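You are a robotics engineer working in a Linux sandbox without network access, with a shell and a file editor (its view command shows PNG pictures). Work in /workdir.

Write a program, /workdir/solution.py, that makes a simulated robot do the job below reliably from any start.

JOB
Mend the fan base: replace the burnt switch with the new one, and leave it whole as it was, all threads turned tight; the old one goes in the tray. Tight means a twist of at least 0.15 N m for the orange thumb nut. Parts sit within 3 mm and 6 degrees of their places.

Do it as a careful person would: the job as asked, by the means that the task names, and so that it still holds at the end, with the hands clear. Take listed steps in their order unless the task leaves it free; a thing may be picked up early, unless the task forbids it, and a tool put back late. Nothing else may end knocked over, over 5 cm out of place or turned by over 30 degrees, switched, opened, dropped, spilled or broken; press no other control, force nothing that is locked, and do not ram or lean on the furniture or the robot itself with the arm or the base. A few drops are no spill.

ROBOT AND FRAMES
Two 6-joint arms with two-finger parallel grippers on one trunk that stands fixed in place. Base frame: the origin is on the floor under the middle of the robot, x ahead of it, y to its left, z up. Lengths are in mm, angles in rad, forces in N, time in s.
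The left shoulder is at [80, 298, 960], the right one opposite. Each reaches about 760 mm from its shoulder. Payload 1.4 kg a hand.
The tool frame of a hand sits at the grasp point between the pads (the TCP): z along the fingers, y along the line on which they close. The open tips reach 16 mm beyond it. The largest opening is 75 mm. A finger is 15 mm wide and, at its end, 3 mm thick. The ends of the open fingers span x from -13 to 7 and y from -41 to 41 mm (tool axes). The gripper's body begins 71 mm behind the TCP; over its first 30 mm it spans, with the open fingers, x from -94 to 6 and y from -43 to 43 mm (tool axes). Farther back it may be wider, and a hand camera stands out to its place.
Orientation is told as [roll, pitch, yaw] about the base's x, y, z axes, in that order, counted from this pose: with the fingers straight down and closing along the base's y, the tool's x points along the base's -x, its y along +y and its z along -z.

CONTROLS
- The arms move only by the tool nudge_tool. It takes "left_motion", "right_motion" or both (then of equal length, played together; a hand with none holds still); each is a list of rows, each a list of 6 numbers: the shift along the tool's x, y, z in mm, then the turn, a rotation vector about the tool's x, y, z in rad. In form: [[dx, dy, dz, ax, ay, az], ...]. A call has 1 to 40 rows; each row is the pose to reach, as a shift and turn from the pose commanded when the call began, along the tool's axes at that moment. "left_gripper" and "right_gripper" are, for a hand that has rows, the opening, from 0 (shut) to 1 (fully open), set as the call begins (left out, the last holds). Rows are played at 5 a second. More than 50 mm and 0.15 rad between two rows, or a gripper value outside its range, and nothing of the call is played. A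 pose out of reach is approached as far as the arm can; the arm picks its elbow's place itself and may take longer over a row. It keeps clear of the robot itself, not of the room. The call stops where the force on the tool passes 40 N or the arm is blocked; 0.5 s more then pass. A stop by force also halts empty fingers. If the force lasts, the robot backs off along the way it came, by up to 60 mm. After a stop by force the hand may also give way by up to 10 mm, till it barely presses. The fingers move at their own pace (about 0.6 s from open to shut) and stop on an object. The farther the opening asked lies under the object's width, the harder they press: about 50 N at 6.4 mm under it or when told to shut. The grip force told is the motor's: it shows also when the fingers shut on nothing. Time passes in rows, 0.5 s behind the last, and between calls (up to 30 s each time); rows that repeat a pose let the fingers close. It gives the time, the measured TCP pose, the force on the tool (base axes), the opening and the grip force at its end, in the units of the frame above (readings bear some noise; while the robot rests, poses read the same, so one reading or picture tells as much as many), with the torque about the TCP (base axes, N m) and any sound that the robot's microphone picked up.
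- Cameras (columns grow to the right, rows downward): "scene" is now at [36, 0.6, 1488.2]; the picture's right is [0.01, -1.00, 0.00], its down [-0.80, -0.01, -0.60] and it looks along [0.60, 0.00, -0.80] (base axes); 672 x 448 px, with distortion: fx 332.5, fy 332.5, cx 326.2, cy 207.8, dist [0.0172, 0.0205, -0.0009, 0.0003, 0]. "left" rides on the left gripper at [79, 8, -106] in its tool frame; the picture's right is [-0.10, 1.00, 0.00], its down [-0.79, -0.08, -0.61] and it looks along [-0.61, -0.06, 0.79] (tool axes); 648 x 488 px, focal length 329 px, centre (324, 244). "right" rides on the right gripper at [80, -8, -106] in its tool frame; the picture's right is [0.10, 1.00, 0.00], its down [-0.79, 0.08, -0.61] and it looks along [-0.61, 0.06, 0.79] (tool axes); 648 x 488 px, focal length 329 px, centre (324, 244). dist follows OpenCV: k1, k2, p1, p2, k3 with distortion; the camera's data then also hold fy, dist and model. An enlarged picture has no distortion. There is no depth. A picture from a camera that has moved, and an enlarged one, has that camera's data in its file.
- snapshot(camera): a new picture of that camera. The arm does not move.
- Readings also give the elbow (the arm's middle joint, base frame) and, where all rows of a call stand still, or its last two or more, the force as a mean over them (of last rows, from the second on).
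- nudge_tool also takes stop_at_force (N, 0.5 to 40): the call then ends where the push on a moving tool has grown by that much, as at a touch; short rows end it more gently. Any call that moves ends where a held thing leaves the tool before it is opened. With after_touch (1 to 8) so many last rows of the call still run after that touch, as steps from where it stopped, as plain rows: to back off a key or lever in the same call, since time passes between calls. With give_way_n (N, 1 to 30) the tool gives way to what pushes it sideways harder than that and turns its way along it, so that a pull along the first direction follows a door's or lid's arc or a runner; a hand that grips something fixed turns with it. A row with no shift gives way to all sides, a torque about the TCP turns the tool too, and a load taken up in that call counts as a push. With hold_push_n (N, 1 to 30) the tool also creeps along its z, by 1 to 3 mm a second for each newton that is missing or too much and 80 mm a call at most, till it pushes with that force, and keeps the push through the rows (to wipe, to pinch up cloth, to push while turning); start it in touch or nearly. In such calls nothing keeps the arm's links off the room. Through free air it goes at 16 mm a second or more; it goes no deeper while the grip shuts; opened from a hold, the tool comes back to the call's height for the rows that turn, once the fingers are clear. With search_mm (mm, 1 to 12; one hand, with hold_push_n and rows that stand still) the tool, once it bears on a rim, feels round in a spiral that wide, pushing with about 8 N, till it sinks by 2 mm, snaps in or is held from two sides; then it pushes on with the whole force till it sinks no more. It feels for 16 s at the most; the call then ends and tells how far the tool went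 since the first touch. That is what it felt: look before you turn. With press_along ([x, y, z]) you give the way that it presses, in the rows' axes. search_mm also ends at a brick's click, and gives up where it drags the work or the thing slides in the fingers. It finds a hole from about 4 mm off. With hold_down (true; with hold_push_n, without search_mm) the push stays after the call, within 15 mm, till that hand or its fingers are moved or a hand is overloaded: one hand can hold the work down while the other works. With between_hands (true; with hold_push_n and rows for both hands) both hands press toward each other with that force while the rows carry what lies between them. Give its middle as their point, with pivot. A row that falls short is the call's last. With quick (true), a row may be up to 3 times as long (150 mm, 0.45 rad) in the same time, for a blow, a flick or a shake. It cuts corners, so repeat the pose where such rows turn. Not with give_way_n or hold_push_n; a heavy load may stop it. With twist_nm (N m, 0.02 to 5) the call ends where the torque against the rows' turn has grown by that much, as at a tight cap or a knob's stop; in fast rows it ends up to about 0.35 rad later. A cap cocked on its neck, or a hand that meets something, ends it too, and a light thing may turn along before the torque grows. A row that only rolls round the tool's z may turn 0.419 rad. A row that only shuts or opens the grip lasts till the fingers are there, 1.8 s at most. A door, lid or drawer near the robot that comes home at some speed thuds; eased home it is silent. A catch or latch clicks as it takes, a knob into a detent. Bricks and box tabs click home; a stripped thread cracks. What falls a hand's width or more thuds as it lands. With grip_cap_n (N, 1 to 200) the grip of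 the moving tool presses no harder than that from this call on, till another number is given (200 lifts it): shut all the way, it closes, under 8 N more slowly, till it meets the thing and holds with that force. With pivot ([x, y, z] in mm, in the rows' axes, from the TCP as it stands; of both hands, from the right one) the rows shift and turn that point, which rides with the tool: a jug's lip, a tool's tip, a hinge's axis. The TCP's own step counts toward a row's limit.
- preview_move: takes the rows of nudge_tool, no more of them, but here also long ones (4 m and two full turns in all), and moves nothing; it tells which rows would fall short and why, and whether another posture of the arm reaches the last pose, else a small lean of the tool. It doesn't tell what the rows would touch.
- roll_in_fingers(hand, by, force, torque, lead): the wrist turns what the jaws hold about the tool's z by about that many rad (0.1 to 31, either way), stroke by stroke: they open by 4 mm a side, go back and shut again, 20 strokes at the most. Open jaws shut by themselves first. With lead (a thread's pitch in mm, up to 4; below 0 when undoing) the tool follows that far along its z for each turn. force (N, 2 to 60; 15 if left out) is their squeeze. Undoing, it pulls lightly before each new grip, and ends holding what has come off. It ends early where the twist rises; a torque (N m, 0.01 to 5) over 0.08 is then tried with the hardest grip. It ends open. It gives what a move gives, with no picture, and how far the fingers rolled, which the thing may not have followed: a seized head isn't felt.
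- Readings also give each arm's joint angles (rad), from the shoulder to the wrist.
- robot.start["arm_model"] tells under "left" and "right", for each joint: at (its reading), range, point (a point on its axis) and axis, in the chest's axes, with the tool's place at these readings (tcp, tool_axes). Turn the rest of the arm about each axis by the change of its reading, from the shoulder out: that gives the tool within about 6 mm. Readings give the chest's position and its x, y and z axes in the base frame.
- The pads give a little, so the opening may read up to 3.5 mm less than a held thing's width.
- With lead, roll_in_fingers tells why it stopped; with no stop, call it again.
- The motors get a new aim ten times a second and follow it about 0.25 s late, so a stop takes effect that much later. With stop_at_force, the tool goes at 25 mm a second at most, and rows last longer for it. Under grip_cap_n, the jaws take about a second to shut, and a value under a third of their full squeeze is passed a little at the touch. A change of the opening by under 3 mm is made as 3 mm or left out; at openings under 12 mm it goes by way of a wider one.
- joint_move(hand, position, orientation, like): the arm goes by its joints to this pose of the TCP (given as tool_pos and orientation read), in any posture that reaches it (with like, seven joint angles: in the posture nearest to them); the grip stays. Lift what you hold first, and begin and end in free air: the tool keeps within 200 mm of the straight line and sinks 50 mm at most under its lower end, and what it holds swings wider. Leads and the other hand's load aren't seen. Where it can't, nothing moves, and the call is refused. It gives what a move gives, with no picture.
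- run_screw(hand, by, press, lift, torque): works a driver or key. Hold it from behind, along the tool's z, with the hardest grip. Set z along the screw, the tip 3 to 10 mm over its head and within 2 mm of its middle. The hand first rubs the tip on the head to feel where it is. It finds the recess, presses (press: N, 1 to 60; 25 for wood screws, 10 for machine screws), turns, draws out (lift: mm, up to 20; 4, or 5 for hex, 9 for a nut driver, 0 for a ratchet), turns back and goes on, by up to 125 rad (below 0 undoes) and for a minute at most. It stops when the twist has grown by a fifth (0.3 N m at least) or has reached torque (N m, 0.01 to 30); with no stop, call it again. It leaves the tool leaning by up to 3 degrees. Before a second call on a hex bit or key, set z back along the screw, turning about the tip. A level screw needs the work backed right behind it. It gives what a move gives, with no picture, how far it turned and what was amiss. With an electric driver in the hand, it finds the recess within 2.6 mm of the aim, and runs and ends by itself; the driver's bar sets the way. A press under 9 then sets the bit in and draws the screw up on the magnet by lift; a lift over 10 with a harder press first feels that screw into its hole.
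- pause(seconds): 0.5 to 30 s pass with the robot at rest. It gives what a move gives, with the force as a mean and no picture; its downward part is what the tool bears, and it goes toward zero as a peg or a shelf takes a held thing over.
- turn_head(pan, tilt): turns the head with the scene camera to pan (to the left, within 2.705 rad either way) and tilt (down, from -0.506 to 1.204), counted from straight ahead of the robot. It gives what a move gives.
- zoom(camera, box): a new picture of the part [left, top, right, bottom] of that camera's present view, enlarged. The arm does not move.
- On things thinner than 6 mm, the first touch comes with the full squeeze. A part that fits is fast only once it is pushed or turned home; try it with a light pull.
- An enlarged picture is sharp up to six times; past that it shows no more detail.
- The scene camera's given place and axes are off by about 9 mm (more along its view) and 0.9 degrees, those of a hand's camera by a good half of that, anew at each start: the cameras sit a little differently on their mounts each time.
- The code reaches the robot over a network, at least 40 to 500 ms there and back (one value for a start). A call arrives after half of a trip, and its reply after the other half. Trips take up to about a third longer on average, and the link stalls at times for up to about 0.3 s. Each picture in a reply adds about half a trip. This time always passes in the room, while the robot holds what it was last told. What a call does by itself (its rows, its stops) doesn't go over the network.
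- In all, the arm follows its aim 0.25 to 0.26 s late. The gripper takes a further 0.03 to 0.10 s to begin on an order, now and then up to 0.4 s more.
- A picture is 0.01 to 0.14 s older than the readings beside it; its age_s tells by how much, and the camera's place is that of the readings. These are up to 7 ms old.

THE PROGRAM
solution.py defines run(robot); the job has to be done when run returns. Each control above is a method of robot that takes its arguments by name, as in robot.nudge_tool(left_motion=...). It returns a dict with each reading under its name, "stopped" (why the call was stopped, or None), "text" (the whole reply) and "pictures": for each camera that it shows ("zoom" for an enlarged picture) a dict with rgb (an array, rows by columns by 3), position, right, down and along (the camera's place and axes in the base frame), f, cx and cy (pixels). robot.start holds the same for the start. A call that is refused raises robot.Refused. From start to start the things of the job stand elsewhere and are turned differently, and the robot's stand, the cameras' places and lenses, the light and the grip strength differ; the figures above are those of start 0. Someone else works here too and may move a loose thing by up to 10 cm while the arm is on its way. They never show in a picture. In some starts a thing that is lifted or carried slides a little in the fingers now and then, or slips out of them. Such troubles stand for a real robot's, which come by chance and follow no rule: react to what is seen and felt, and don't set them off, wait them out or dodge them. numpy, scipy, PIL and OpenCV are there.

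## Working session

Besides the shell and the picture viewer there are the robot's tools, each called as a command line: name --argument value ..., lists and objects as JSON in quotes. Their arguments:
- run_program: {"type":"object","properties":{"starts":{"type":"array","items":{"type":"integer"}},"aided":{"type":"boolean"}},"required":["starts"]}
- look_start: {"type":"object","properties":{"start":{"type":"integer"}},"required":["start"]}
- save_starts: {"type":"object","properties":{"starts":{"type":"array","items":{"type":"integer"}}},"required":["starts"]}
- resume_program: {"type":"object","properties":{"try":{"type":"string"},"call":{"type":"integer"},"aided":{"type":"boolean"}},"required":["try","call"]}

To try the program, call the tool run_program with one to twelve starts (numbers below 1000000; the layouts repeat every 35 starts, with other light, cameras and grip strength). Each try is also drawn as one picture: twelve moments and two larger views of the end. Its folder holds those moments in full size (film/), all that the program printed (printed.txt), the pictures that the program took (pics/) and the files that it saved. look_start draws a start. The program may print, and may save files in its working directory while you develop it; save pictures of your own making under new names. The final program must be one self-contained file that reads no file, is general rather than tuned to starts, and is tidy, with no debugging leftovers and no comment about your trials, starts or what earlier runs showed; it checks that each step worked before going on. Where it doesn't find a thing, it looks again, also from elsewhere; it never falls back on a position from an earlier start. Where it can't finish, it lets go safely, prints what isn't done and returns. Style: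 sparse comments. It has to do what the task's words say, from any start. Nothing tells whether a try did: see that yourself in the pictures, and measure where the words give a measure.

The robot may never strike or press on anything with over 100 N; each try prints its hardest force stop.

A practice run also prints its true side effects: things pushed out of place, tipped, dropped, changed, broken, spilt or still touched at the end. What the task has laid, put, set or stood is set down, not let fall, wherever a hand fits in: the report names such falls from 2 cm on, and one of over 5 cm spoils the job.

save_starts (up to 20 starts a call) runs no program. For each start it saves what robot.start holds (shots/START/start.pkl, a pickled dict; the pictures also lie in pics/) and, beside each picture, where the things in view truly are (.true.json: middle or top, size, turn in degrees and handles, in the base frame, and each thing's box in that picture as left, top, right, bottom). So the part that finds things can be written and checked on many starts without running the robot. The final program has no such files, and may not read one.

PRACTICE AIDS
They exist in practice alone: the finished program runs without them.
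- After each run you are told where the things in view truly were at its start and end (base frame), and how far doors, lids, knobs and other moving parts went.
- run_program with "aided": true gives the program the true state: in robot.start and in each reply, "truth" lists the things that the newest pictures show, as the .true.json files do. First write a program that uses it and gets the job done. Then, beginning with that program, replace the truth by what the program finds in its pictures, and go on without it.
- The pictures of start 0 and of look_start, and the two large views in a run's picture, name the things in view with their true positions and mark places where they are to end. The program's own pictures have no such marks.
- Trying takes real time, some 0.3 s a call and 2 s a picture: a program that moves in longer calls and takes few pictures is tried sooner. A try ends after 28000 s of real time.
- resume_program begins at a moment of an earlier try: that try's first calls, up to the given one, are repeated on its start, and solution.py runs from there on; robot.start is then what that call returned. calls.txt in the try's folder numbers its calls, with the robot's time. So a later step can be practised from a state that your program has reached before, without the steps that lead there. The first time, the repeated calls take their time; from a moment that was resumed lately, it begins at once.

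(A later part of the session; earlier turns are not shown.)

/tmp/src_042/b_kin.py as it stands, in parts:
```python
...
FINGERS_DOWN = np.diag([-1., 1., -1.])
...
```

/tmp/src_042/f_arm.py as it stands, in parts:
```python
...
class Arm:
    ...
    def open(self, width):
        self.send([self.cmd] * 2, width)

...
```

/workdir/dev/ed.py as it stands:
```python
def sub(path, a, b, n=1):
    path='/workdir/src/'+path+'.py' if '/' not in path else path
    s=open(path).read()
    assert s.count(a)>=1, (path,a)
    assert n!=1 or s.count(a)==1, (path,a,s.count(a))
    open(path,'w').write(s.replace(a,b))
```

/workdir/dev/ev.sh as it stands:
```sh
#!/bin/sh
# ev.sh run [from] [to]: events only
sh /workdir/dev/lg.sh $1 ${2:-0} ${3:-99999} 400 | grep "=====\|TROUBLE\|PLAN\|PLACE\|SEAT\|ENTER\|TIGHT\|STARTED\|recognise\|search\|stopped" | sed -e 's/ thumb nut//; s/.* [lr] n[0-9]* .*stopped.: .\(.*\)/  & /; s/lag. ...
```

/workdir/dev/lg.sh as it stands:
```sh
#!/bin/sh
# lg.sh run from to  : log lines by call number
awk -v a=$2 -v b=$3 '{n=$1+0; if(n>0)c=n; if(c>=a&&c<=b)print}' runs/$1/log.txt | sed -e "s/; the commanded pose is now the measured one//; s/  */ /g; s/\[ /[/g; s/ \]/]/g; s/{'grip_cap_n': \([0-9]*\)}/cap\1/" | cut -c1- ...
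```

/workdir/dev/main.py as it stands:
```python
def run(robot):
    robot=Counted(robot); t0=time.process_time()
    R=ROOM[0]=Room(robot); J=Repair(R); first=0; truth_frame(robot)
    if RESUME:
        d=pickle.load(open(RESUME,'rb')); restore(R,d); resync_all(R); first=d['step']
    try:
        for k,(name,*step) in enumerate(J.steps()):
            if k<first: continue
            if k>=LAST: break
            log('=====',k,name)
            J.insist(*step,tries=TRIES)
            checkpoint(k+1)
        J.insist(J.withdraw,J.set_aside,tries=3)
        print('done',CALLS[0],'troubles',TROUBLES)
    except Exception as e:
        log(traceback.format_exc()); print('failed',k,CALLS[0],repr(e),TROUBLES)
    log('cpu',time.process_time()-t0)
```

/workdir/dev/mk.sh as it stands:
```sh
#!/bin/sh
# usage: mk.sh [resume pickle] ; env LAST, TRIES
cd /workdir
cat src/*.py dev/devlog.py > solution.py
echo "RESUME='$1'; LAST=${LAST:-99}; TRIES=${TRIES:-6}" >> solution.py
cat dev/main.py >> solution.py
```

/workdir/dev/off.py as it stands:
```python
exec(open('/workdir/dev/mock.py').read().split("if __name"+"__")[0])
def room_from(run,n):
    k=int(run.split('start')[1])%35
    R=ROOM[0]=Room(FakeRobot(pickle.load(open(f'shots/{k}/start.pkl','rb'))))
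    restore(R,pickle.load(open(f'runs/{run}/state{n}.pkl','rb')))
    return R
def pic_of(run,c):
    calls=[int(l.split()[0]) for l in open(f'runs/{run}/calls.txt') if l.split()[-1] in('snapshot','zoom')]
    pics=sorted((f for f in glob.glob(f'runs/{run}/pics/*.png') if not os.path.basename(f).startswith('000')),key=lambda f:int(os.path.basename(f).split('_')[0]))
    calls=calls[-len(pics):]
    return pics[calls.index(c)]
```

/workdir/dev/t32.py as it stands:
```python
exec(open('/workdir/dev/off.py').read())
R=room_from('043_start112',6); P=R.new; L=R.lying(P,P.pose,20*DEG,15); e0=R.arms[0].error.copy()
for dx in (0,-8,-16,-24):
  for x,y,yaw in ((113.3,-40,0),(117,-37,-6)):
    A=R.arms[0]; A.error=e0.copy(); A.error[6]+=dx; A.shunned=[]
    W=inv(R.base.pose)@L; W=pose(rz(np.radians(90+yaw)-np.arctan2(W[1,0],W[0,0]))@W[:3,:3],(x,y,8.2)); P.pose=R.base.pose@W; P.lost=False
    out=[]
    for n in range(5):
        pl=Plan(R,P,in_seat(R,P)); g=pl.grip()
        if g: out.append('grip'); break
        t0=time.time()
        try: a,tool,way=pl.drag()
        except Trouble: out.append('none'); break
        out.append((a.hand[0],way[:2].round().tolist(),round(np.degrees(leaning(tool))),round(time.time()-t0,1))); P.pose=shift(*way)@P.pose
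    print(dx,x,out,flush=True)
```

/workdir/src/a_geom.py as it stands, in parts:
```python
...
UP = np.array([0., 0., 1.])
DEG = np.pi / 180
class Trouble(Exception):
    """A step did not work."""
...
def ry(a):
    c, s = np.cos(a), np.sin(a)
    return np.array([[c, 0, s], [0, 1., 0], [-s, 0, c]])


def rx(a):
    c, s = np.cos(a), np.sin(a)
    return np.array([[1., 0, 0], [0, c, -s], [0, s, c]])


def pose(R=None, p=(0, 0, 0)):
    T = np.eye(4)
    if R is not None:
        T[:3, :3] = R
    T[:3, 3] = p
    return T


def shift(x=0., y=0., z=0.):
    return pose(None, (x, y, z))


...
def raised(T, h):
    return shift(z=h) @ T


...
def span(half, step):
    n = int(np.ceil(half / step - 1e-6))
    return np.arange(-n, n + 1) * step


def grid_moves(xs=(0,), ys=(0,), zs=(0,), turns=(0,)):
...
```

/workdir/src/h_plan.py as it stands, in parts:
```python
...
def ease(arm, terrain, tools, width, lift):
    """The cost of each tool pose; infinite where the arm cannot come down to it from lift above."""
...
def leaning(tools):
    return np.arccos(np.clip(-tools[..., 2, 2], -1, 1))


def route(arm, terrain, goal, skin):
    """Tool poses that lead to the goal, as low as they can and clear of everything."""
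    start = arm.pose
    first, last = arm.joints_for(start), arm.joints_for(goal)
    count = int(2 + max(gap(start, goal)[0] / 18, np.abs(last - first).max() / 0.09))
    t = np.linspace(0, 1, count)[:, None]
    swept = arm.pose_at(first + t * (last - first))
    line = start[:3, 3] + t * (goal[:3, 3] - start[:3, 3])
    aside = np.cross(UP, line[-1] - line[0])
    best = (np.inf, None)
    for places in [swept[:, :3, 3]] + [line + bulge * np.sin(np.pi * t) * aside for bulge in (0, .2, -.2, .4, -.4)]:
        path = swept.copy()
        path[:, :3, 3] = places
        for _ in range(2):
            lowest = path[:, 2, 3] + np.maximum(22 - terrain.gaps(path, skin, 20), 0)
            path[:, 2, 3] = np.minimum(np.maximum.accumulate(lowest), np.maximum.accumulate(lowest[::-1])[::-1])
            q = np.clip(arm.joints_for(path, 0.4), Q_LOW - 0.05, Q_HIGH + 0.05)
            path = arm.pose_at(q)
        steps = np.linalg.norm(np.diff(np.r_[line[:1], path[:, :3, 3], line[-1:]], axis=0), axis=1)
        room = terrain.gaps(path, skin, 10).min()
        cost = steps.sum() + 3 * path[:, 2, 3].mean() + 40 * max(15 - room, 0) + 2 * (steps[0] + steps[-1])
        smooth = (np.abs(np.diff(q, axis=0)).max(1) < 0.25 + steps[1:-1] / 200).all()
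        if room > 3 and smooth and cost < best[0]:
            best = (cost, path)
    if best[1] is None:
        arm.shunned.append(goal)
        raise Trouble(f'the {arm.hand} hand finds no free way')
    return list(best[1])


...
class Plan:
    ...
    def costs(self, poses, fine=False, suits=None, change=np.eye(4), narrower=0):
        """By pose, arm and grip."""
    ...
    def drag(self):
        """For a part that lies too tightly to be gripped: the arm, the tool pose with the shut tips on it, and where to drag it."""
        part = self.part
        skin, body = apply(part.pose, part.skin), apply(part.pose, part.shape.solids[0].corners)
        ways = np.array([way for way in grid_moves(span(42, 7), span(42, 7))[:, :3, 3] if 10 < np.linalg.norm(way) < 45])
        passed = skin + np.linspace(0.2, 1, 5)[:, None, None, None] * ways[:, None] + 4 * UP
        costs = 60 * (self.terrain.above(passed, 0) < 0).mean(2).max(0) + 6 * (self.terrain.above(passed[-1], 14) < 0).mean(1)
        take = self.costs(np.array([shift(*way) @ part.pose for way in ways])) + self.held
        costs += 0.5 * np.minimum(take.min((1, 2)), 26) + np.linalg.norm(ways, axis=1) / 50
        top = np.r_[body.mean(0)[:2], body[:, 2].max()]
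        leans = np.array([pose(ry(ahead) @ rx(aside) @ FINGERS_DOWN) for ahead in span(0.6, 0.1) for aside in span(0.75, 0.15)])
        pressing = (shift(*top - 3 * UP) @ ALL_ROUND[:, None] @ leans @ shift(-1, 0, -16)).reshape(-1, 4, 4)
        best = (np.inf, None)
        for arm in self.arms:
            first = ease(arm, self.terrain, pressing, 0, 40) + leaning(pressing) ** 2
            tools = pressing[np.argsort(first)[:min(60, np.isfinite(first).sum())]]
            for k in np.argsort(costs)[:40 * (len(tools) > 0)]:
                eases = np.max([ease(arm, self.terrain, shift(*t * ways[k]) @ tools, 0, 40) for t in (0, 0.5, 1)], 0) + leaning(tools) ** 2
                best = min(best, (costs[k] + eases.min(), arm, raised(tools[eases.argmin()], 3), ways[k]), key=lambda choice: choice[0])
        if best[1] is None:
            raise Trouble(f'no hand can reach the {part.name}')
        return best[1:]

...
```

```bash
cd /workdir; sed -n 70,120p dev/mock.py; timeout 500 python dev/mock.py 0 5 7 11 2>&1 | cut -c1-400
```

```text
    R.new.pose=new
    for p in all_parts(R): p.turns=0.; p.reserved=[]
    for A in R.arms:
        A.error[:]=0; A.cmd=A.reading=forward(A.hand,Q_REST); A.resting=True; A.trim=np.zeros(6)
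    return R
if __name__=='__main__':
  for k in [int(x) for x in sys.argv[1:] if x.isdigit()] or range(35):
    R=room_of(k)
    if R is None: continue
    J=Repair(R); notes.clear(); t0=time.time()
    J.search=lambda p:setattr(p,'lost',False); R.survey=lambda:None
    try:
        for step in J.steps(): J.insist(*step[1:],tries=5)
    except Trouble as e: notes.append(f'FAILED {e}')
    print(k,R.base.pose[:2,3].round(),' '.join(dict.fromkeys(notes)),f'{time.time()-t0:.0f}s')
0 [530. 150.] nea:l25/176 >-150,86 far:l30/64 >-150,-106 cove:l-0(1.8) >-86,278 batt:l-0(2.6) >-166,-10 burn:l35(2.3) >13,-249 new:r-5(9.3) >-94,-363* new:l50(5.7) >-147,-159* new:l5(0.3) >0,-4 batt:l-0(0.2) >0,0 cove:l-0(0.2) near:l-10(0.2) >-56,68 far:l25(0.9) >56,-68 26s
5 [ 410. -127.] nea:r5/160 >-153,-2 far:r-10/104 >129,-172 cove:r-0(2.7) >254,-342 batt:r10(2.9) >-176,111 burn:r5(0.2) >27,-240 new:rV-9(20.2) >110,-360* new:r-30(6.0) >147,-274* new:r5(0.1) >0,-4 batt:r10(0.1) >0,0 cove:r-0(0.0) near:r-0(0.0) >-56,68 far:r15(0.1) >56,-68 27s
7 [480. 150.] nea:l25/176 >-116,166 far:l20/88 >-148,-58 cove:l-0(1.7) >-36,278 batt:l-0(2.8) >-116,422 burn:l25(0.8) >-10,-233 new:lV20(19.0) >-147,-114* new:l50(5.3) >-145,-127* new:l5(0.4) >0,-4 batt:l0(0.1) >0,0 cove:l-0(0.1) near:l-10(0.1) >-56,68 far:l25(0.9) >56,-68 28s
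11 [ 445. -163.] nea:r5/152 >-147,123 far:r-10/112 >181,-137 cove:r-0(2.8) >226,-341 batt:r-0(3.1) >-170,33 burn:r5(0.2) >31,-218 new:r-10(10.2) >191,-186* new:r50(5.2) >129,-167* new:r5(0.1) >-0,-4 batt:r-0(0.0) >0,0 cove:r-0(0.1) near:r5(0.1) >-56,68 far:r-0(0.0) >56,-68 25s
```

```bash
cd /workdir; cat > /tmp/e.py <<'E'
exec(open('/workdir/dev/ed.py').read())
s=open('/workdir/src/h_plan.py').read()
a=s.index("        leans = np.array"); b=s.index("        if best[1] is None:\n            raise Trouble(f'no hand can reach")
s=s[:a]+'''        leans = np.array([pose(ry(ahead) @ rx(aside) @ FINGERS_DOWN) for ahead in span(0.6, 0.06) for aside in span(0.75, 0.15)])
        spots = shift(*top - 2 * UP) @ grid_moves(span(5, 5), span(5, 5), turns=np.arange(24) * 15 * DEG)
        pressing = (spots[:, None] @ leans @ shift(-1, 0, -16)).reshape(-1, 4, 4)
        awkward = leaning(pressing) ** 2 + np.repeat(np.linalg.norm(spots[:, :2, 3] - top[:2], axis=1) / 2, len(leans))
        best = (np.inf, None)
        for arm in self.arms:
            first = ease(arm, self.terrain, pressing, 0, 25) + awkward
            few = np.argsort(first)[:min(60, np.isfinite(first).sum())]
            for k in np.argsort(costs)[:40 * (len(few) > 0)]:
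                eases = np.max([ease(arm, self.terrain, shift(*t * ways[k]) @ pressing[few], 0, 25) for t in (0, 0.5, 1)], 0) + awkward[few]
                tool = raised(pressing[few[eases.argmin()]], 2)
                best = min(best, (costs[k] + eases.min(), arm, tool, ways[k]), key=lambda choice: choice[0])
'''+s[b:]
open('/workdir/src/h_plan.py','w').write(s)
E
python /tmp/e.py; /usr/bin/time -v python dev/t32.py 2>&1 | grep -v "^\s" ; sed -n '/def drag/,/return best/p' src/h_plan.py
```

```text
bash: line 826: /usr/bin/time: No such file or directory
    def drag(self):
        """For a part that lies too tightly to be gripped: the arm, the tool pose with the shut tips on it, and where to drag it."""
        part = self.part
        skin, body = apply(part.pose, part.skin), apply(part.pose, part.shape.solids[0].corners)
        ways = np.array([way for way in grid_moves(span(42, 7), span(42, 7))[:, :3, 3] if 10 < np.linalg.norm(way) < 45])
        passed = skin + np.linspace(0.2, 1, 5)[:, None, None, None] * ways[:, None] + 4 * UP
        costs = 60 * (self.terrain.above(passed, 0) < 0).mean(2).max(0) + 6 * (self.terrain.above(passed[-1], 14) < 0).mean(1)
        take = self.costs(np.array([shift(*way) @ part.pose for way in ways])) + self.held
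        costs += 0.5 * np.minimum(take.min((1, 2)), 26) + np.linalg.norm(ways, axis=1) / 50
        top = np.r_[body.mean(0)[:2], body[:, 2].max()]
        leans = np.array([pose(ry(ahead) @ rx(aside) @ FINGERS_DOWN) for ahead in span(0.6, 0.06) for aside in span(0.75, 0.15)])
        spots = shift(*top - 2 * UP) @ grid_moves(span(5, 5), span(5, 5), turns=np.arange(24) * 15 * DEG)
        pressing = (spots[:, None] @ leans @ shift(-1, 0, -16)).reshape(-1, 4, 4)
        awkward = leaning(pressing) ** 2 + np.repeat(np.linalg.norm(spots[:, :2, 3] - top[:2], axis=1) / 2, len(leans))
        best = (np.inf, None)
        for arm in self.arms:
            first = ease(arm, self.terrain, pressing, 0, 25) + awkward
            few = np.argsort(first)[:min(60, np.isfinite(first).sum())]
            for k in np.argsort(costs)[:40 * (len(few) > 0)]:
                eases = np.max([ease(arm, self.terrain, shift(*t * ways[k]) @ pressing[few], 0, 25) for t in (0, 0.5, 1)], 0) + awkward[few]
                tool = raised(pressing[few[eases.argmin()]], 2)
                best = min(best, (costs[k] + eases.min(), arm, tool, ways[k]), key=lambda choice: choice[0])
        if best[1] is None:
            raise Trouble(f'no hand can reach the {part.name}')
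        return best[1:]
```

```bash
cd /workdir; cat > /tmp/e.py <<'E'
exec(open('/workdir/dev/ed.py').read())
sub('h_plan','first = ease(arm, self.terrain, pressing, 0, 25) + awkward','first = np.concatenate([ease(arm, self.terrain, tools, 0, 25) for tools in np.array_split(pressing, 18)]) + awkward')
E
python /tmp/e.py; python dev/t32.py
```

```text
0 113.3 ['grip']
0 117 ['grip']
-8 113.3 [('l', [21.0, -14.0], 41, 0.6), 'grip']
-8 117 ['grip']
-16 113.3 [('l', [14.0, 42.0], 35, 0.5), 'grip']
-16 117 ['grip']
-24 113.3 [('l', [7.0, 14.0], 41, 0.4), ('l', [14.0, 21.0], 32, 0.4), 'grip']
-24 117 [('l', [14.0, 21.0], 43, 0.4), 'grip']
```

```bash
cd /workdir; TRIES=12 sh dev/mk.sh; python -c "
exec(open('/workdir/solution.py').read().replace(\"open('log.txt','w')\",'None'))"
```

```text
(no output)
```

run_program --starts '[112,147,122,123,124,125,126,127,128,129,130,131]' --aided true

```text
start 112: the program ran to its end; ended at 1740 s after 980 calls; force stops 0; side effects: none; picture: runs/044_start112/film.png
truly, at the start (base frame, mm): black base cover middle [480.0, 150.0, 838.0], turned -90.0 degrees; orange thumb nut middle [424.0, 218.0, 828.0], turned -90.0 degrees; orange thumb nut middle [536.0, 82.0, 828.0], turned -90.0 degrees; scrap top [477.0, -85.0, 744.0], turned -106.0 degrees; switch block middle [370.0, -90.0, 745.0], turned -90.0 degrees; tray middle [477.0, -85.0, 754.0], turned -106.0 degrees
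truly, at the end (base frame, mm): black base cover middle [481.0, 149.0, 838.0], turned -90.0 degrees; orange thumb nut middle [424.0, 218.0, 828.0], turned -117.0 degrees; orange thumb nut middle [536.0, 82.0, 828.0], turned -121.0 degrees; burnt switch middle [475.0, -84.0, 755.0], turned -17.0 degrees; scrap top [477.0, -85.0, 744.0], turned -106.0 degrees; bulb housing middle [460.0, -698.0, 781.0], turned -65.0 degrees; bulb housing middle [460.0, -780.0, 781.0], turned -105.0 degrees; housing board middle [460.0, -780.0, 751.0], turned -90.0 degrees
done 980 troubles []

start 147: the program ran to its end; ended at 1805 s after 843 calls; force stops 0; side effects: none; picture: runs/044_start147/film.png
truly, at the start (base frame, mm): black base cover middle [480.0, 150.0, 838.0], turned -90.0 degrees; orange thumb nut middle [424.0, 218.0, 828.0], turned -90.0 degrees; orange thumb nut middle [536.0, 82.0, 828.0], turned -90.0 degrees; scrap top [477.0, -85.0, 744.0], turned -106.0 degrees; switch block middle [370.0, -90.0, 745.0], turned -90.0 degrees; tray middle [477.0, -85.0, 754.0], turned -106.0 degrees
truly, at the end (base frame, mm): black base cover middle [481.0, 149.0, 838.0], turned -90.0 degrees; orange thumb nut middle [424.0, 218.0, 828.0], turned 46.0 degrees; orange thumb nut middle [536.0, 82.0, 828.0], turned -59.0 degrees; burnt switch middle [476.0, -86.0, 755.0], turned -32.0 degrees; scrap top [477.0, -85.0, 744.0], turned -107.0 degrees; bulb housing middle [460.0, -698.0, 781.0], turned -65.0 degrees; housing board middle [460.0, -780.0, 751.0], turned -90.0 degrees
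done 843 troubles []

start 122: the program ran to its end; ended at 1617 s after 1009 calls; force stops 0; side effects: none; picture: runs/044_start122/film.png
truly, at the start (base frame, mm): black base cover middle [430.0, 100.0, 838.0], turned -90.0 degrees; new switch middle [311.0, -255.0, 753.0], turned -3.0 degrees; orange thumb nut middle [374.0, 168.0, 828.0], turned -90.0 degrees; orange thumb nut middle [486.0, 32.0, 828.0], turned -90.0 degrees; scrap top [472.0, -112.0, 744.0], turned -145.0 degrees; switch block middle [344.0, -229.0, 745.0], turned -91.0 degrees; tray middle [472.0, -112.0, 754.0], turned -145.0 degrees
truly, at the end (base frame, mm): black base cover middle [430.0, 100.0, 838.0], turned -91.0 degrees; orange thumb nut middle [374.0, 168.0, 828.0], turned -90.0 degrees; orange thumb nut middle [486.0, 32.0, 828.0], turned 176.0 degrees; burnt switch middle [474.0, -111.0, 755.0], turned 140.0 degrees; scrap top [472.0, -112.0, 744.0], turned -145.0 degrees; bulb housing middle [410.0, -748.0, 781.0], turned -65.0 degrees; switch block middle [345.0, -228.0, 745.0], turned -90.0 degrees; bulb housing middle [410.0, -830.0, 781.0], turned -105.0 degrees
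done 1009 troubles []

start 123: the program ran to its end; ended at 2010 s after 1241 calls; force stops 0; side effects: none; picture: runs/044_start123/film.png
truly, at the start (base frame, mm): black base cover middle [480.0, 50.0, 838.0], turned -90.0 degrees; new switch middle [571.0, -133.0, 748.0], turned -83.0 degrees; orange thumb nut middle [424.0, 118.0, 828.0], turned -90.0 degrees; orange thumb nut middle [536.0, -18.0, 828.0], turned -90.0 degrees; scrap top [570.0, -250.0, 744.0], turned -90.0 degrees; switch block middle [370.0, -190.0, 745.0], turned -90.0 degrees; leaflet middle [699.0, 174.0, 873.0], turned -90.0 degrees; tray middle [570.0, -250.0, 754.0], turned -90.0 degrees
truly, at the end (base frame, mm): black base cover middle [481.0, 49.0, 838.0], turned -90.0 degrees; orange thumb nut middle [424.0, 118.0, 828.0], turned -123.0 degrees; orange thumb nut middle [536.0, -18.0, 828.0], turned -32.0 degrees; burnt switch middle [571.0, -249.0, 755.0], turned -164.0 degrees; scrap top [570.0, -250.0, 744.0], turned -90.0 degrees; bulb housing middle [460.0, -798.0, 781.0], turned -65.0 degrees; switch block middle [370.0, -190.0, 745.0], turned -90.0 degrees
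done 1241 troubles []

start 124: the program ran to its end; ended at 1579 s after 802 calls; force stops 0; side effects: none; picture: runs/044_start124/film.png
truly, at the start (base frame, mm): black base cover middle [410.0, -127.0, 838.0], turned -135.0 degrees; new switch middle [251.0, -222.0, 748.0], turned -177.0 degrees; orange thumb nut middle [419.0, -40.0, 828.0], turned -135.0 degrees; orange thumb nut middle [402.0, -215.0, 828.0], turned -135.0 degrees; scrap top [307.0, -321.0, 744.0], turned -81.0 degrees; tray middle [307.0, -321.0, 754.0], turned -81.0 degrees; switch block middle [163.0, -219.0, 745.0], turned -135.0 degrees; leaflet middle [688.0, -244.0, 873.0], turned -121.0 degrees
truly, at the end (base frame, mm): black base cover middle [411.0, -127.0, 838.0], turned -134.0 degrees; orange thumb nut middle [419.0, -40.0, 828.0], turned -45.0 degrees; orange thumb nut middle [402.0, -215.0, 828.0], turned 99.0 degrees; burnt switch middle [305.0, -321.0, 755.0], turned 99.0 degrees; scrap top [307.0, -321.0, 744.0], turned -81.0 degrees; tray middle [307.0, -321.0, 754.0], turned -81.0 degrees; switch block middle [163.0, -219.0, 745.0], turned -135.0 degrees
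done 802 troubles []

start 125: the program ran to its end; ended at 1647 s after 945 calls; force stops 0; side effects: none; picture: runs/044_start125/film.png
truly, at the start (base frame, mm): black base cover middle [480.0, 50.0, 838.0], turned -90.0 degrees; new switch middle [305.0, -169.0, 748.0], turned -37.0 degrees; orange thumb nut middle [424.0, 118.0, 828.0], turned -90.0 degrees; orange thumb nut middle [536.0, -18.0, 828.0], turned -90.0 degrees; scrap top [497.0, -179.0, 744.0], turned -120.0 degrees; switch block middle [370.0, -190.0, 745.0], turned -90.0 degrees; tray middle [497.0, -179.0, 754.0], turned -120.0 degrees
truly, at the end (base frame, mm): black base cover middle [481.0, 50.0, 838.0], turned -90.0 degrees; orange thumb nut middle [424.0, 118.0, 828.0], turned -80.0 degrees; orange thumb nut middle [536.0, -18.0, 828.0], turned -86.0 degrees; burnt switch middle [498.0, -180.0, 755.0], turned 150.0 degrees; scrap top [497.0, -179.0, 744.0], turned -120.0 degrees; switch block middle [370.0, -190.0, 745.0], turned -90.0 degrees; bulb housing middle [460.0, -798.0, 781.0], turned -65.0 degrees
done 945 troubles []

start 126: the program ran to its end; ended at 1652 s after 924 calls; force stops 0; side effects: none; picture: runs/044_start126/film.png
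truly, at the start (base frame, mm): black base cover middle [530.0, 250.0, 838.0], turned -90.0 degrees; new switch middle [481.0, -10.0, 748.0], turned 121.0 degrees; orange thumb nut middle [474.0, 318.0, 828.0], turned -90.0 degrees; orange thumb nut middle [586.0, 182.0, 828.0], turned -90.0 degrees; scrap top [620.0, -50.0, 744.0], turned -90.0 degrees; bulb housing middle [510.0, -598.0, 781.0], turned -65.0 degrees; switch block middle [420.0, 10.0, 745.0], turned -90.0 degrees; tray middle [620.0, -50.0, 754.0], turned -90.0 degrees; bulb housing middle [510.0, -680.0, 781.0], turned -105.0 degrees; housing board middle [510.0, -680.0, 751.0], turned -90.0 degrees
truly, at the end (base frame, mm): black base cover middle [529.0, 249.0, 838.0], turned -90.0 degrees; orange thumb nut middle [474.0, 318.0, 828.0], turned -10.0 degrees; orange thumb nut middle [586.0, 182.0, 828.0], turned -130.0 degrees; burnt switch middle [620.0, -50.0, 755.0], turned -30.0 degrees; scrap top [623.0, -52.0, 744.0], turned -90.0 degrees; bulb housing middle [510.0, -598.0, 781.0], turned -65.0 degrees; bulb housing middle [510.0, -680.0, 781.0], turned -105.0 degrees; housing board middle [510.0, -680.0, 751.0], turned -90.0 degrees; bulb housing middle [510.0, -762.0, 781.0], turned -50.0 degrees
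done 924 troubles []

start 127: the program ran to its end; ended at 1538 s after 859 calls; force stops 0; side effects: none; picture: runs/044_start127/film.png
truly, at the start (base frame, mm): black base cover middle [430.0, 100.0, 838.0], turned -90.0 degrees; new switch middle [282.0, 53.0, 748.0], turned 133.0 degrees; orange thumb nut middle [374.0, 168.0, 828.0], turned -90.0 degrees; orange thumb nut middle [486.0, 32.0, 828.0], turned -90.0 degrees; scrap top [461.0, -146.0, 744.0], turned 162.0 degrees; switch block middle [320.0, -140.0, 745.0], turned -90.0 degrees; tray middle [461.0, -146.0, 754.0], turned 162.0 degrees
truly, at the end (base frame, mm): black base cover middle [431.0, 99.0, 838.0], turned -90.0 degrees; orange thumb nut middle [374.0, 168.0, 828.0], turned -149.0 degrees; orange thumb nut middle [486.0, 32.0, 828.0], turned -111.0 degrees; burnt switch middle [462.0, -145.0, 755.0], turned -122.0 degrees; scrap top [461.0, -146.0, 744.0], turned 162.0 degrees; bulb housing middle [410.0, -748.0, 781.0], turned -65.0 degrees; bulb housing middle [410.0, -830.0, 781.0], turned -105.0 degrees
done 859 troubles []

start 128: the program ran to its end; ended at 1401 s after 729 calls; force stops 0; side effects: none; picture: runs/044_start128/film.png
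truly, at the start (base frame, mm): black base cover middle [445.0, -163.0, 838.0], turned -135.0 degrees; new switch middle [211.0, -136.0, 748.0], turned 171.0 degrees; orange thumb nut middle [454.0, -75.0, 828.0], turned -135.0 degrees; orange thumb nut middle [437.0, -250.0, 828.0], turned -135.0 degrees; scrap top [276.0, -335.0, 744.0], turned 4.0 degrees; tray middle [276.0, -335.0, 754.0], turned 4.0 degrees; switch block middle [198.0, -255.0, 745.0], turned -135.0 degrees
truly, at the end (base frame, mm): black base cover middle [444.0, -163.0, 838.0], turned -135.0 degrees; orange thumb nut middle [454.0, -75.0, 828.0], turned -77.0 degrees; orange thumb nut middle [437.0, -250.0, 828.0], turned 57.0 degrees; burnt switch middle [275.0, -334.0, 755.0], turned -101.0 degrees; scrap top [276.0, -335.0, 744.0], turned 4.0 degrees; tray middle [276.0, -335.0, 754.0], turned 4.0 degrees; switch block middle [198.0, -255.0, 745.0], turned -135.0 degrees
done 729 troubles []

start 129: the program ran to its end; ended at 1705 s after 784 calls; force stops 0; side effects: none; picture: runs/044_start129/film.png
truly, at the start (base frame, mm): black base cover middle [380.0, 150.0, 838.0], turned -90.0 degrees; new switch middle [229.0, 36.0, 748.0], turned 1.0 degrees; orange thumb nut middle [324.0, 218.0, 828.0], turned -90.0 degrees; orange thumb nut middle [436.0, 82.0, 828.0], turned -90.0 degrees; scrap top [410.0, -92.0, 744.0], turned 102.0 degrees; tray middle [410.0, -92.0, 754.0], turned 102.0 degrees; switch block middle [270.0, -90.0, 745.0], turned -90.0 degrees; leaflet middle [639.0, 250.0, 873.0], turned -99.0 degrees
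truly, at the end (base frame, mm): black base cover middle [380.0, 150.0, 838.0], turned -90.0 degrees; orange thumb nut middle [436.0, 82.0, 828.0], turned -173.0 degrees; orange thumb nut middle [324.0, 218.0, 828.0], turned 79.0 degrees; burnt switch middle [410.0, -92.0, 755.0], turned -79.0 degrees; scrap top [410.0, -92.0, 744.0], turned 101.0 degrees; bulb housing middle [360.0, -698.0, 781.0], turned -65.0 degrees; bulb housing middle [360.0, -780.0, 781.0], turned -105.0 degrees; housing board middle [360.0, -780.0, 751.0], turned -90.0 degrees; bulb housing middle [360.0, -862.0, 781.0], turned -50.0 degrees
done 784 troubles []

start 130: the program ran to its end; ended at 1672 s after 1038 calls; force stops 0; side effects: none; picture: runs/044_start130/film.png
truly, at the start (base frame, mm): black base cover middle [530.0, 200.0, 838.0], turned -90.0 degrees; new switch middle [375.0, 158.0, 748.0], turned 130.0 degrees; orange thumb nut middle [474.0, 268.0, 828.0], turned -90.0 degrees; orange thumb nut middle [586.0, 132.0, 828.0], turned -90.0 degrees; scrap top [537.0, -77.0, 744.0], turned -46.0 degrees; tray middle [537.0, -77.0, 754.0], turned -46.0 degrees; switch block middle [420.0, -40.0, 745.0], turned -90.0 degrees; bulb housing middle [510.0, -648.0, 781.0], turned -65.0 degrees
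truly, at the end (base frame, mm): black base cover middle [530.0, 200.0, 838.0], turned -90.0 degrees; orange thumb nut middle [474.0, 268.0, 828.0], turned 164.0 degrees; orange thumb nut middle [586.0, 132.0, 828.0], turned -14.0 degrees; burnt switch middle [539.0, -77.0, 755.0], turned -46.0 degrees; scrap top [537.0, -77.0, 744.0], turned -46.0 degrees; bulb housing middle [510.0, -648.0, 781.0], turned -65.0 degrees; bulb housing middle [510.0, -730.0, 781.0], turned -105.0 degrees; housing board middle [510.0, -730.0, 751.0], turned -90.0 degrees
done 1038 troubles []

start 131: the program ran to its end; ended at 1502 s after 745 calls; force stops 0; side effects: none; picture: runs/044_start131/film.png
truly, at the start (base frame, mm): black base cover middle [410.0, -127.0, 838.0], turned -135.0 degrees; new switch middle [242.0, -56.0, 748.0], turned -172.0 degrees; orange thumb nut middle [419.0, -40.0, 828.0], turned -135.0 degrees; orange thumb nut middle [402.0, -215.0, 828.0], turned -135.0 degrees; scrap top [262.0, -403.0, 744.0], turned -135.0 degrees; tray middle [262.0, -403.0, 754.0], turned -135.0 degrees; switch block middle [163.0, -219.0, 745.0], turned -135.0 degrees; leaflet middle [577.0, -375.0, 873.0], turned -141.0 degrees
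truly, at the end (base frame, mm): black base cover middle [410.0, -127.0, 838.0], turned -135.0 degrees; new switch middle [403.0, -134.0, 784.0], turned -135.0 degrees; orange thumb nut middle [419.0, -40.0, 828.0], turned -135.0 degrees; orange thumb nut middle [402.0, -215.0, 828.0], turned -74.0 degrees; burnt switch middle [263.0, -404.0, 755.0], turned -120.0 degrees; scrap top [262.0, -403.0, 744.0], turned -135.0 degrees; tray middle [262.0, -403.0, 754.0], turned -135.0 degrees; leaflet middle [577.0, -375.0, 873.0], turned -141.0 degrees; switch block middle [163.0, -219.0, 745.0], turned -135.0 degrees
done 745 troubles []
```

```bash
cd /workdir; cp -r src /tmp/src_044; for s in 112 147 122 123 130; do echo == $s; sh dev/ev.sh 044_start$s | grep -v "=====\|search" | grep "new switch\|TROUBLE\|TIGHT" | cut -c1-130; done; rm -rf runs/03[0-7]_start*/pics runs/03[0-7]_start*/ov; df -h /workdir | tail -1
```

```text
== 112
 19 recognise new switch 0.86 0.76 [112. -42.5 9.4] tilt 90.8 yaw 95.3 TRUE [117. -35. 8.] t90 err [-0.7 -1.2 1.6]
 379 PLAN new switch from [112.9 -40.4 8.2] tilt 90.0 yaw 92.5 left width 34.0 48.0 roll -8 lean 20 cost 20.5 stops
 402 PLACE new switch [-164.4 -112.1 9.6] tilt 95.0 yaw -14.2 False
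 419 PLAN new switch from [-163.5 -113.2 8.2] tilt 90.0 yaw -14.4 right width 34.0 48.0 roll 0 lean 50 cost 5.49 stops
 440 PLACE new switch [-163.5 -170.1 7.3] tilt 5.0 yaw 45.8 False
 459 PLAN new switch from [-160.5 -173.9 7.1] tilt 0.0 yaw 45.8 left width 16.0 30.0 roll 0 lean 10 cost 0.27 
 480 PLACE new switch [0. -4. 39.] tilt 0.0 yaw -90.0 True
 504 ENTER new switch [0.5 -4.4 38.5] tilt 0.3 yaw -89.7 -0.5034026273018526
 517 SEAT new switch True 0.0
 741 TIGHT -0.08888888888889668
 976 TIGHT -0.11111111111111346
== 147
 14 recognise new switch 0.51 0.57 
 15 recognise new switch 0.55 0.24 
 16 recognise new switch 0.77 0.83 [113.6 -44.5 5.6] tilt 89.8 yaw 91.1 TRUE [117. -35. 8.] t90 err [1.1 -3.3 -2.3]
 313 PLAN new switch from [113.2 -40.7 8.2] tilt 90.0 yaw 90.8 left width 34.0 48.0 roll -8 lean 20 cost 21.56 stops
 331 PLACE new switch [-162.3 -88.2 10.3] tilt 97.5 yaw -15.3 False
 347 PLAN new switch from [-161.6 -90. 8.2] tilt 90.0 yaw -16.4 right width 34.0 48.0 roll 0 lean 50 cost 5.48 stops
 369 PLACE new switch [-162.5 -146.2 7.3] tilt 5.0 yaw 44.7 False
 390 PLAN new switch from [-163.5 -143.3 7.1] tilt 0.0 yaw 45.3 left width 16.0 30.0 roll 0 lean 10 cost 0.26 
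 410 PLACE new switch [0. -4. 39.] tilt 0.0 yaw -90.0 True
 435 ENTER new switch [-0.1 -3.4 38.4] tilt 0.5 yaw -89.6 -0.6063763573574761
 446 SEAT new switch True 0.0
 666 TIGHT -0.1333333333333388
 839 TIGHT -0.08888888888889021
== 122
 10 recognise new switch 0.7 0.8 [-122. -351.9 7.1] tilt 91.0 yaw 16.7 TRUE [-119. -355. 13.] t90 err [2.6 -1.7 -4.]
 15 recognise new switch 0.7 0.75 [-120.9 -348.4 7.6] tilt 91.5 yaw 16.6 TRUE [-119. -355. 13.] t90 err [3.7 1.7 -3.5]
 357 PLAN new switch from [-120.9 -348.4 7.6] tilt 91.5 yaw 16.6 right width 34.0 48.0 roll 12 lean -30 cost 9.57 stops
 377 PLACE new switch [9.6 -360.1 8.] tilt 82.5 yaw -0.2 False
 396 PLAN new switch from [10.7 -360. 8.2] tilt 90.0 yaw -0.3 right width 34.0 48.0 roll 0 lean -35 cost 5.56 stops
 418 PLACE new switch [-99.8 -207.9 7.3] tilt 5.0 yaw 44.6 False
 434 PLAN new switch from [-99.8 -207.2 7.1] tilt 0.0 yaw 45.5 left width 16.0 30.0 roll 0 lean 10 cost 0.35 
 463 PLACE new switch [0. -4. 39.] tilt 0.0 yaw -90.0 True
 481 ENTER new switch [-0.2 -5. 38.1] tilt 0.1 yaw -89.6 -0.9383737938909462
 492 SEAT new switch True 0.0
 739 TIGHT -0.022222222222226126
1005 TIGHT -0.11388888888888901
== 123
 10 recognise new switch 0.78 0.9 [99.2 -177.9 3.2] tilt 90.8 yaw -83.2 TRUE [91. -183. 8.] t90 err [4.5 -1.5 -5.]
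 15 recognise new switch 0.86 0.78 [97.3 -176.3 5.6] tilt 89.4 yaw -82.4 TRUE [91. -183. 8.] t90 err [2.4 0.1 -2.2]
 501 PLAN new switch from [95.4 -176.9 8.2] tilt 90.0 yaw -83.7 right width 34.0 48.0 roll 0 lean 50 cost 6.39 stops
 521 PLACE new switch [-12.8 -214.5 7.3] tilt 5.0 yaw 179.6 False
 541 PLAN new switch from [-12.3 -216.3 7.1] tilt 0.0 yaw -180.0 right width 16.0 30.0 roll 0 lean 25 cost 0.93 
 561 PLACE new switch [0. -4. 39.] tilt 0.0 yaw -90.0 True
 606 ENTER new switch [0.4 -3.6 39.] tilt 0.5 yaw -90.2 -0.02741577247229543
 622 SEAT new switch True 0.0
 881 TIGHT -0.0666666666666772
1228 TIGHT -0.4500000000000087
== 130
 10 recognise new switch 0.79 0.77 [-149.9 -47.9 0.4] tilt 89.4 yaw 129.7 TRUE [-155. -42. 8.] t90 err [4.7 1.8 -7.6]
 15 recognise new switch 0.75 0.87 [-152.3 -51. 5.3] tilt 89.6 yaw 131.0 TRUE [-155. -42. 8.] t90 err [2.2 -1.4 -2.6]
 330 PLAN new switch from [-153.8 -50.3 8.2] tilt 90.0 yaw 130.5 left width 34.0 48.0 roll 0 lean -10 cost 9.3 stops
 349 PLACE new switch [-148.3 -96.3 9.6] tilt 95.0 yaw -179.9 False
 367 PLAN new switch from [-149.1 -95.2 8.2] tilt 90.0 yaw 178.2 left width 34.0 48.0 roll 0 lean 50 cost 6.04 stops
 388 PLACE new switch [-150.3 -112.3 7.3] tilt 5.0 yaw 135.2 False
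 406 PLAN new switch from [-149.6 -110.4 7.1] tilt 0.0 yaw 134.9 left width 16.0 30.0 roll 0 lean 5 cost 0.2 
 426 PLACE new switch [0. -4. 39.] tilt 0.0 yaw -90.0 True
 441 ENTER new switch [-0.8 -4.3 38.5] tilt 0.4 yaw -90.2 -0.4888114795982119
 455 SEAT new switch True 0.0
 705 TIGHT -0.1111111111111178
1034 TIGHT -0.24444444444445368
/dev/vda        252G  8.6G   73G  11% /
```

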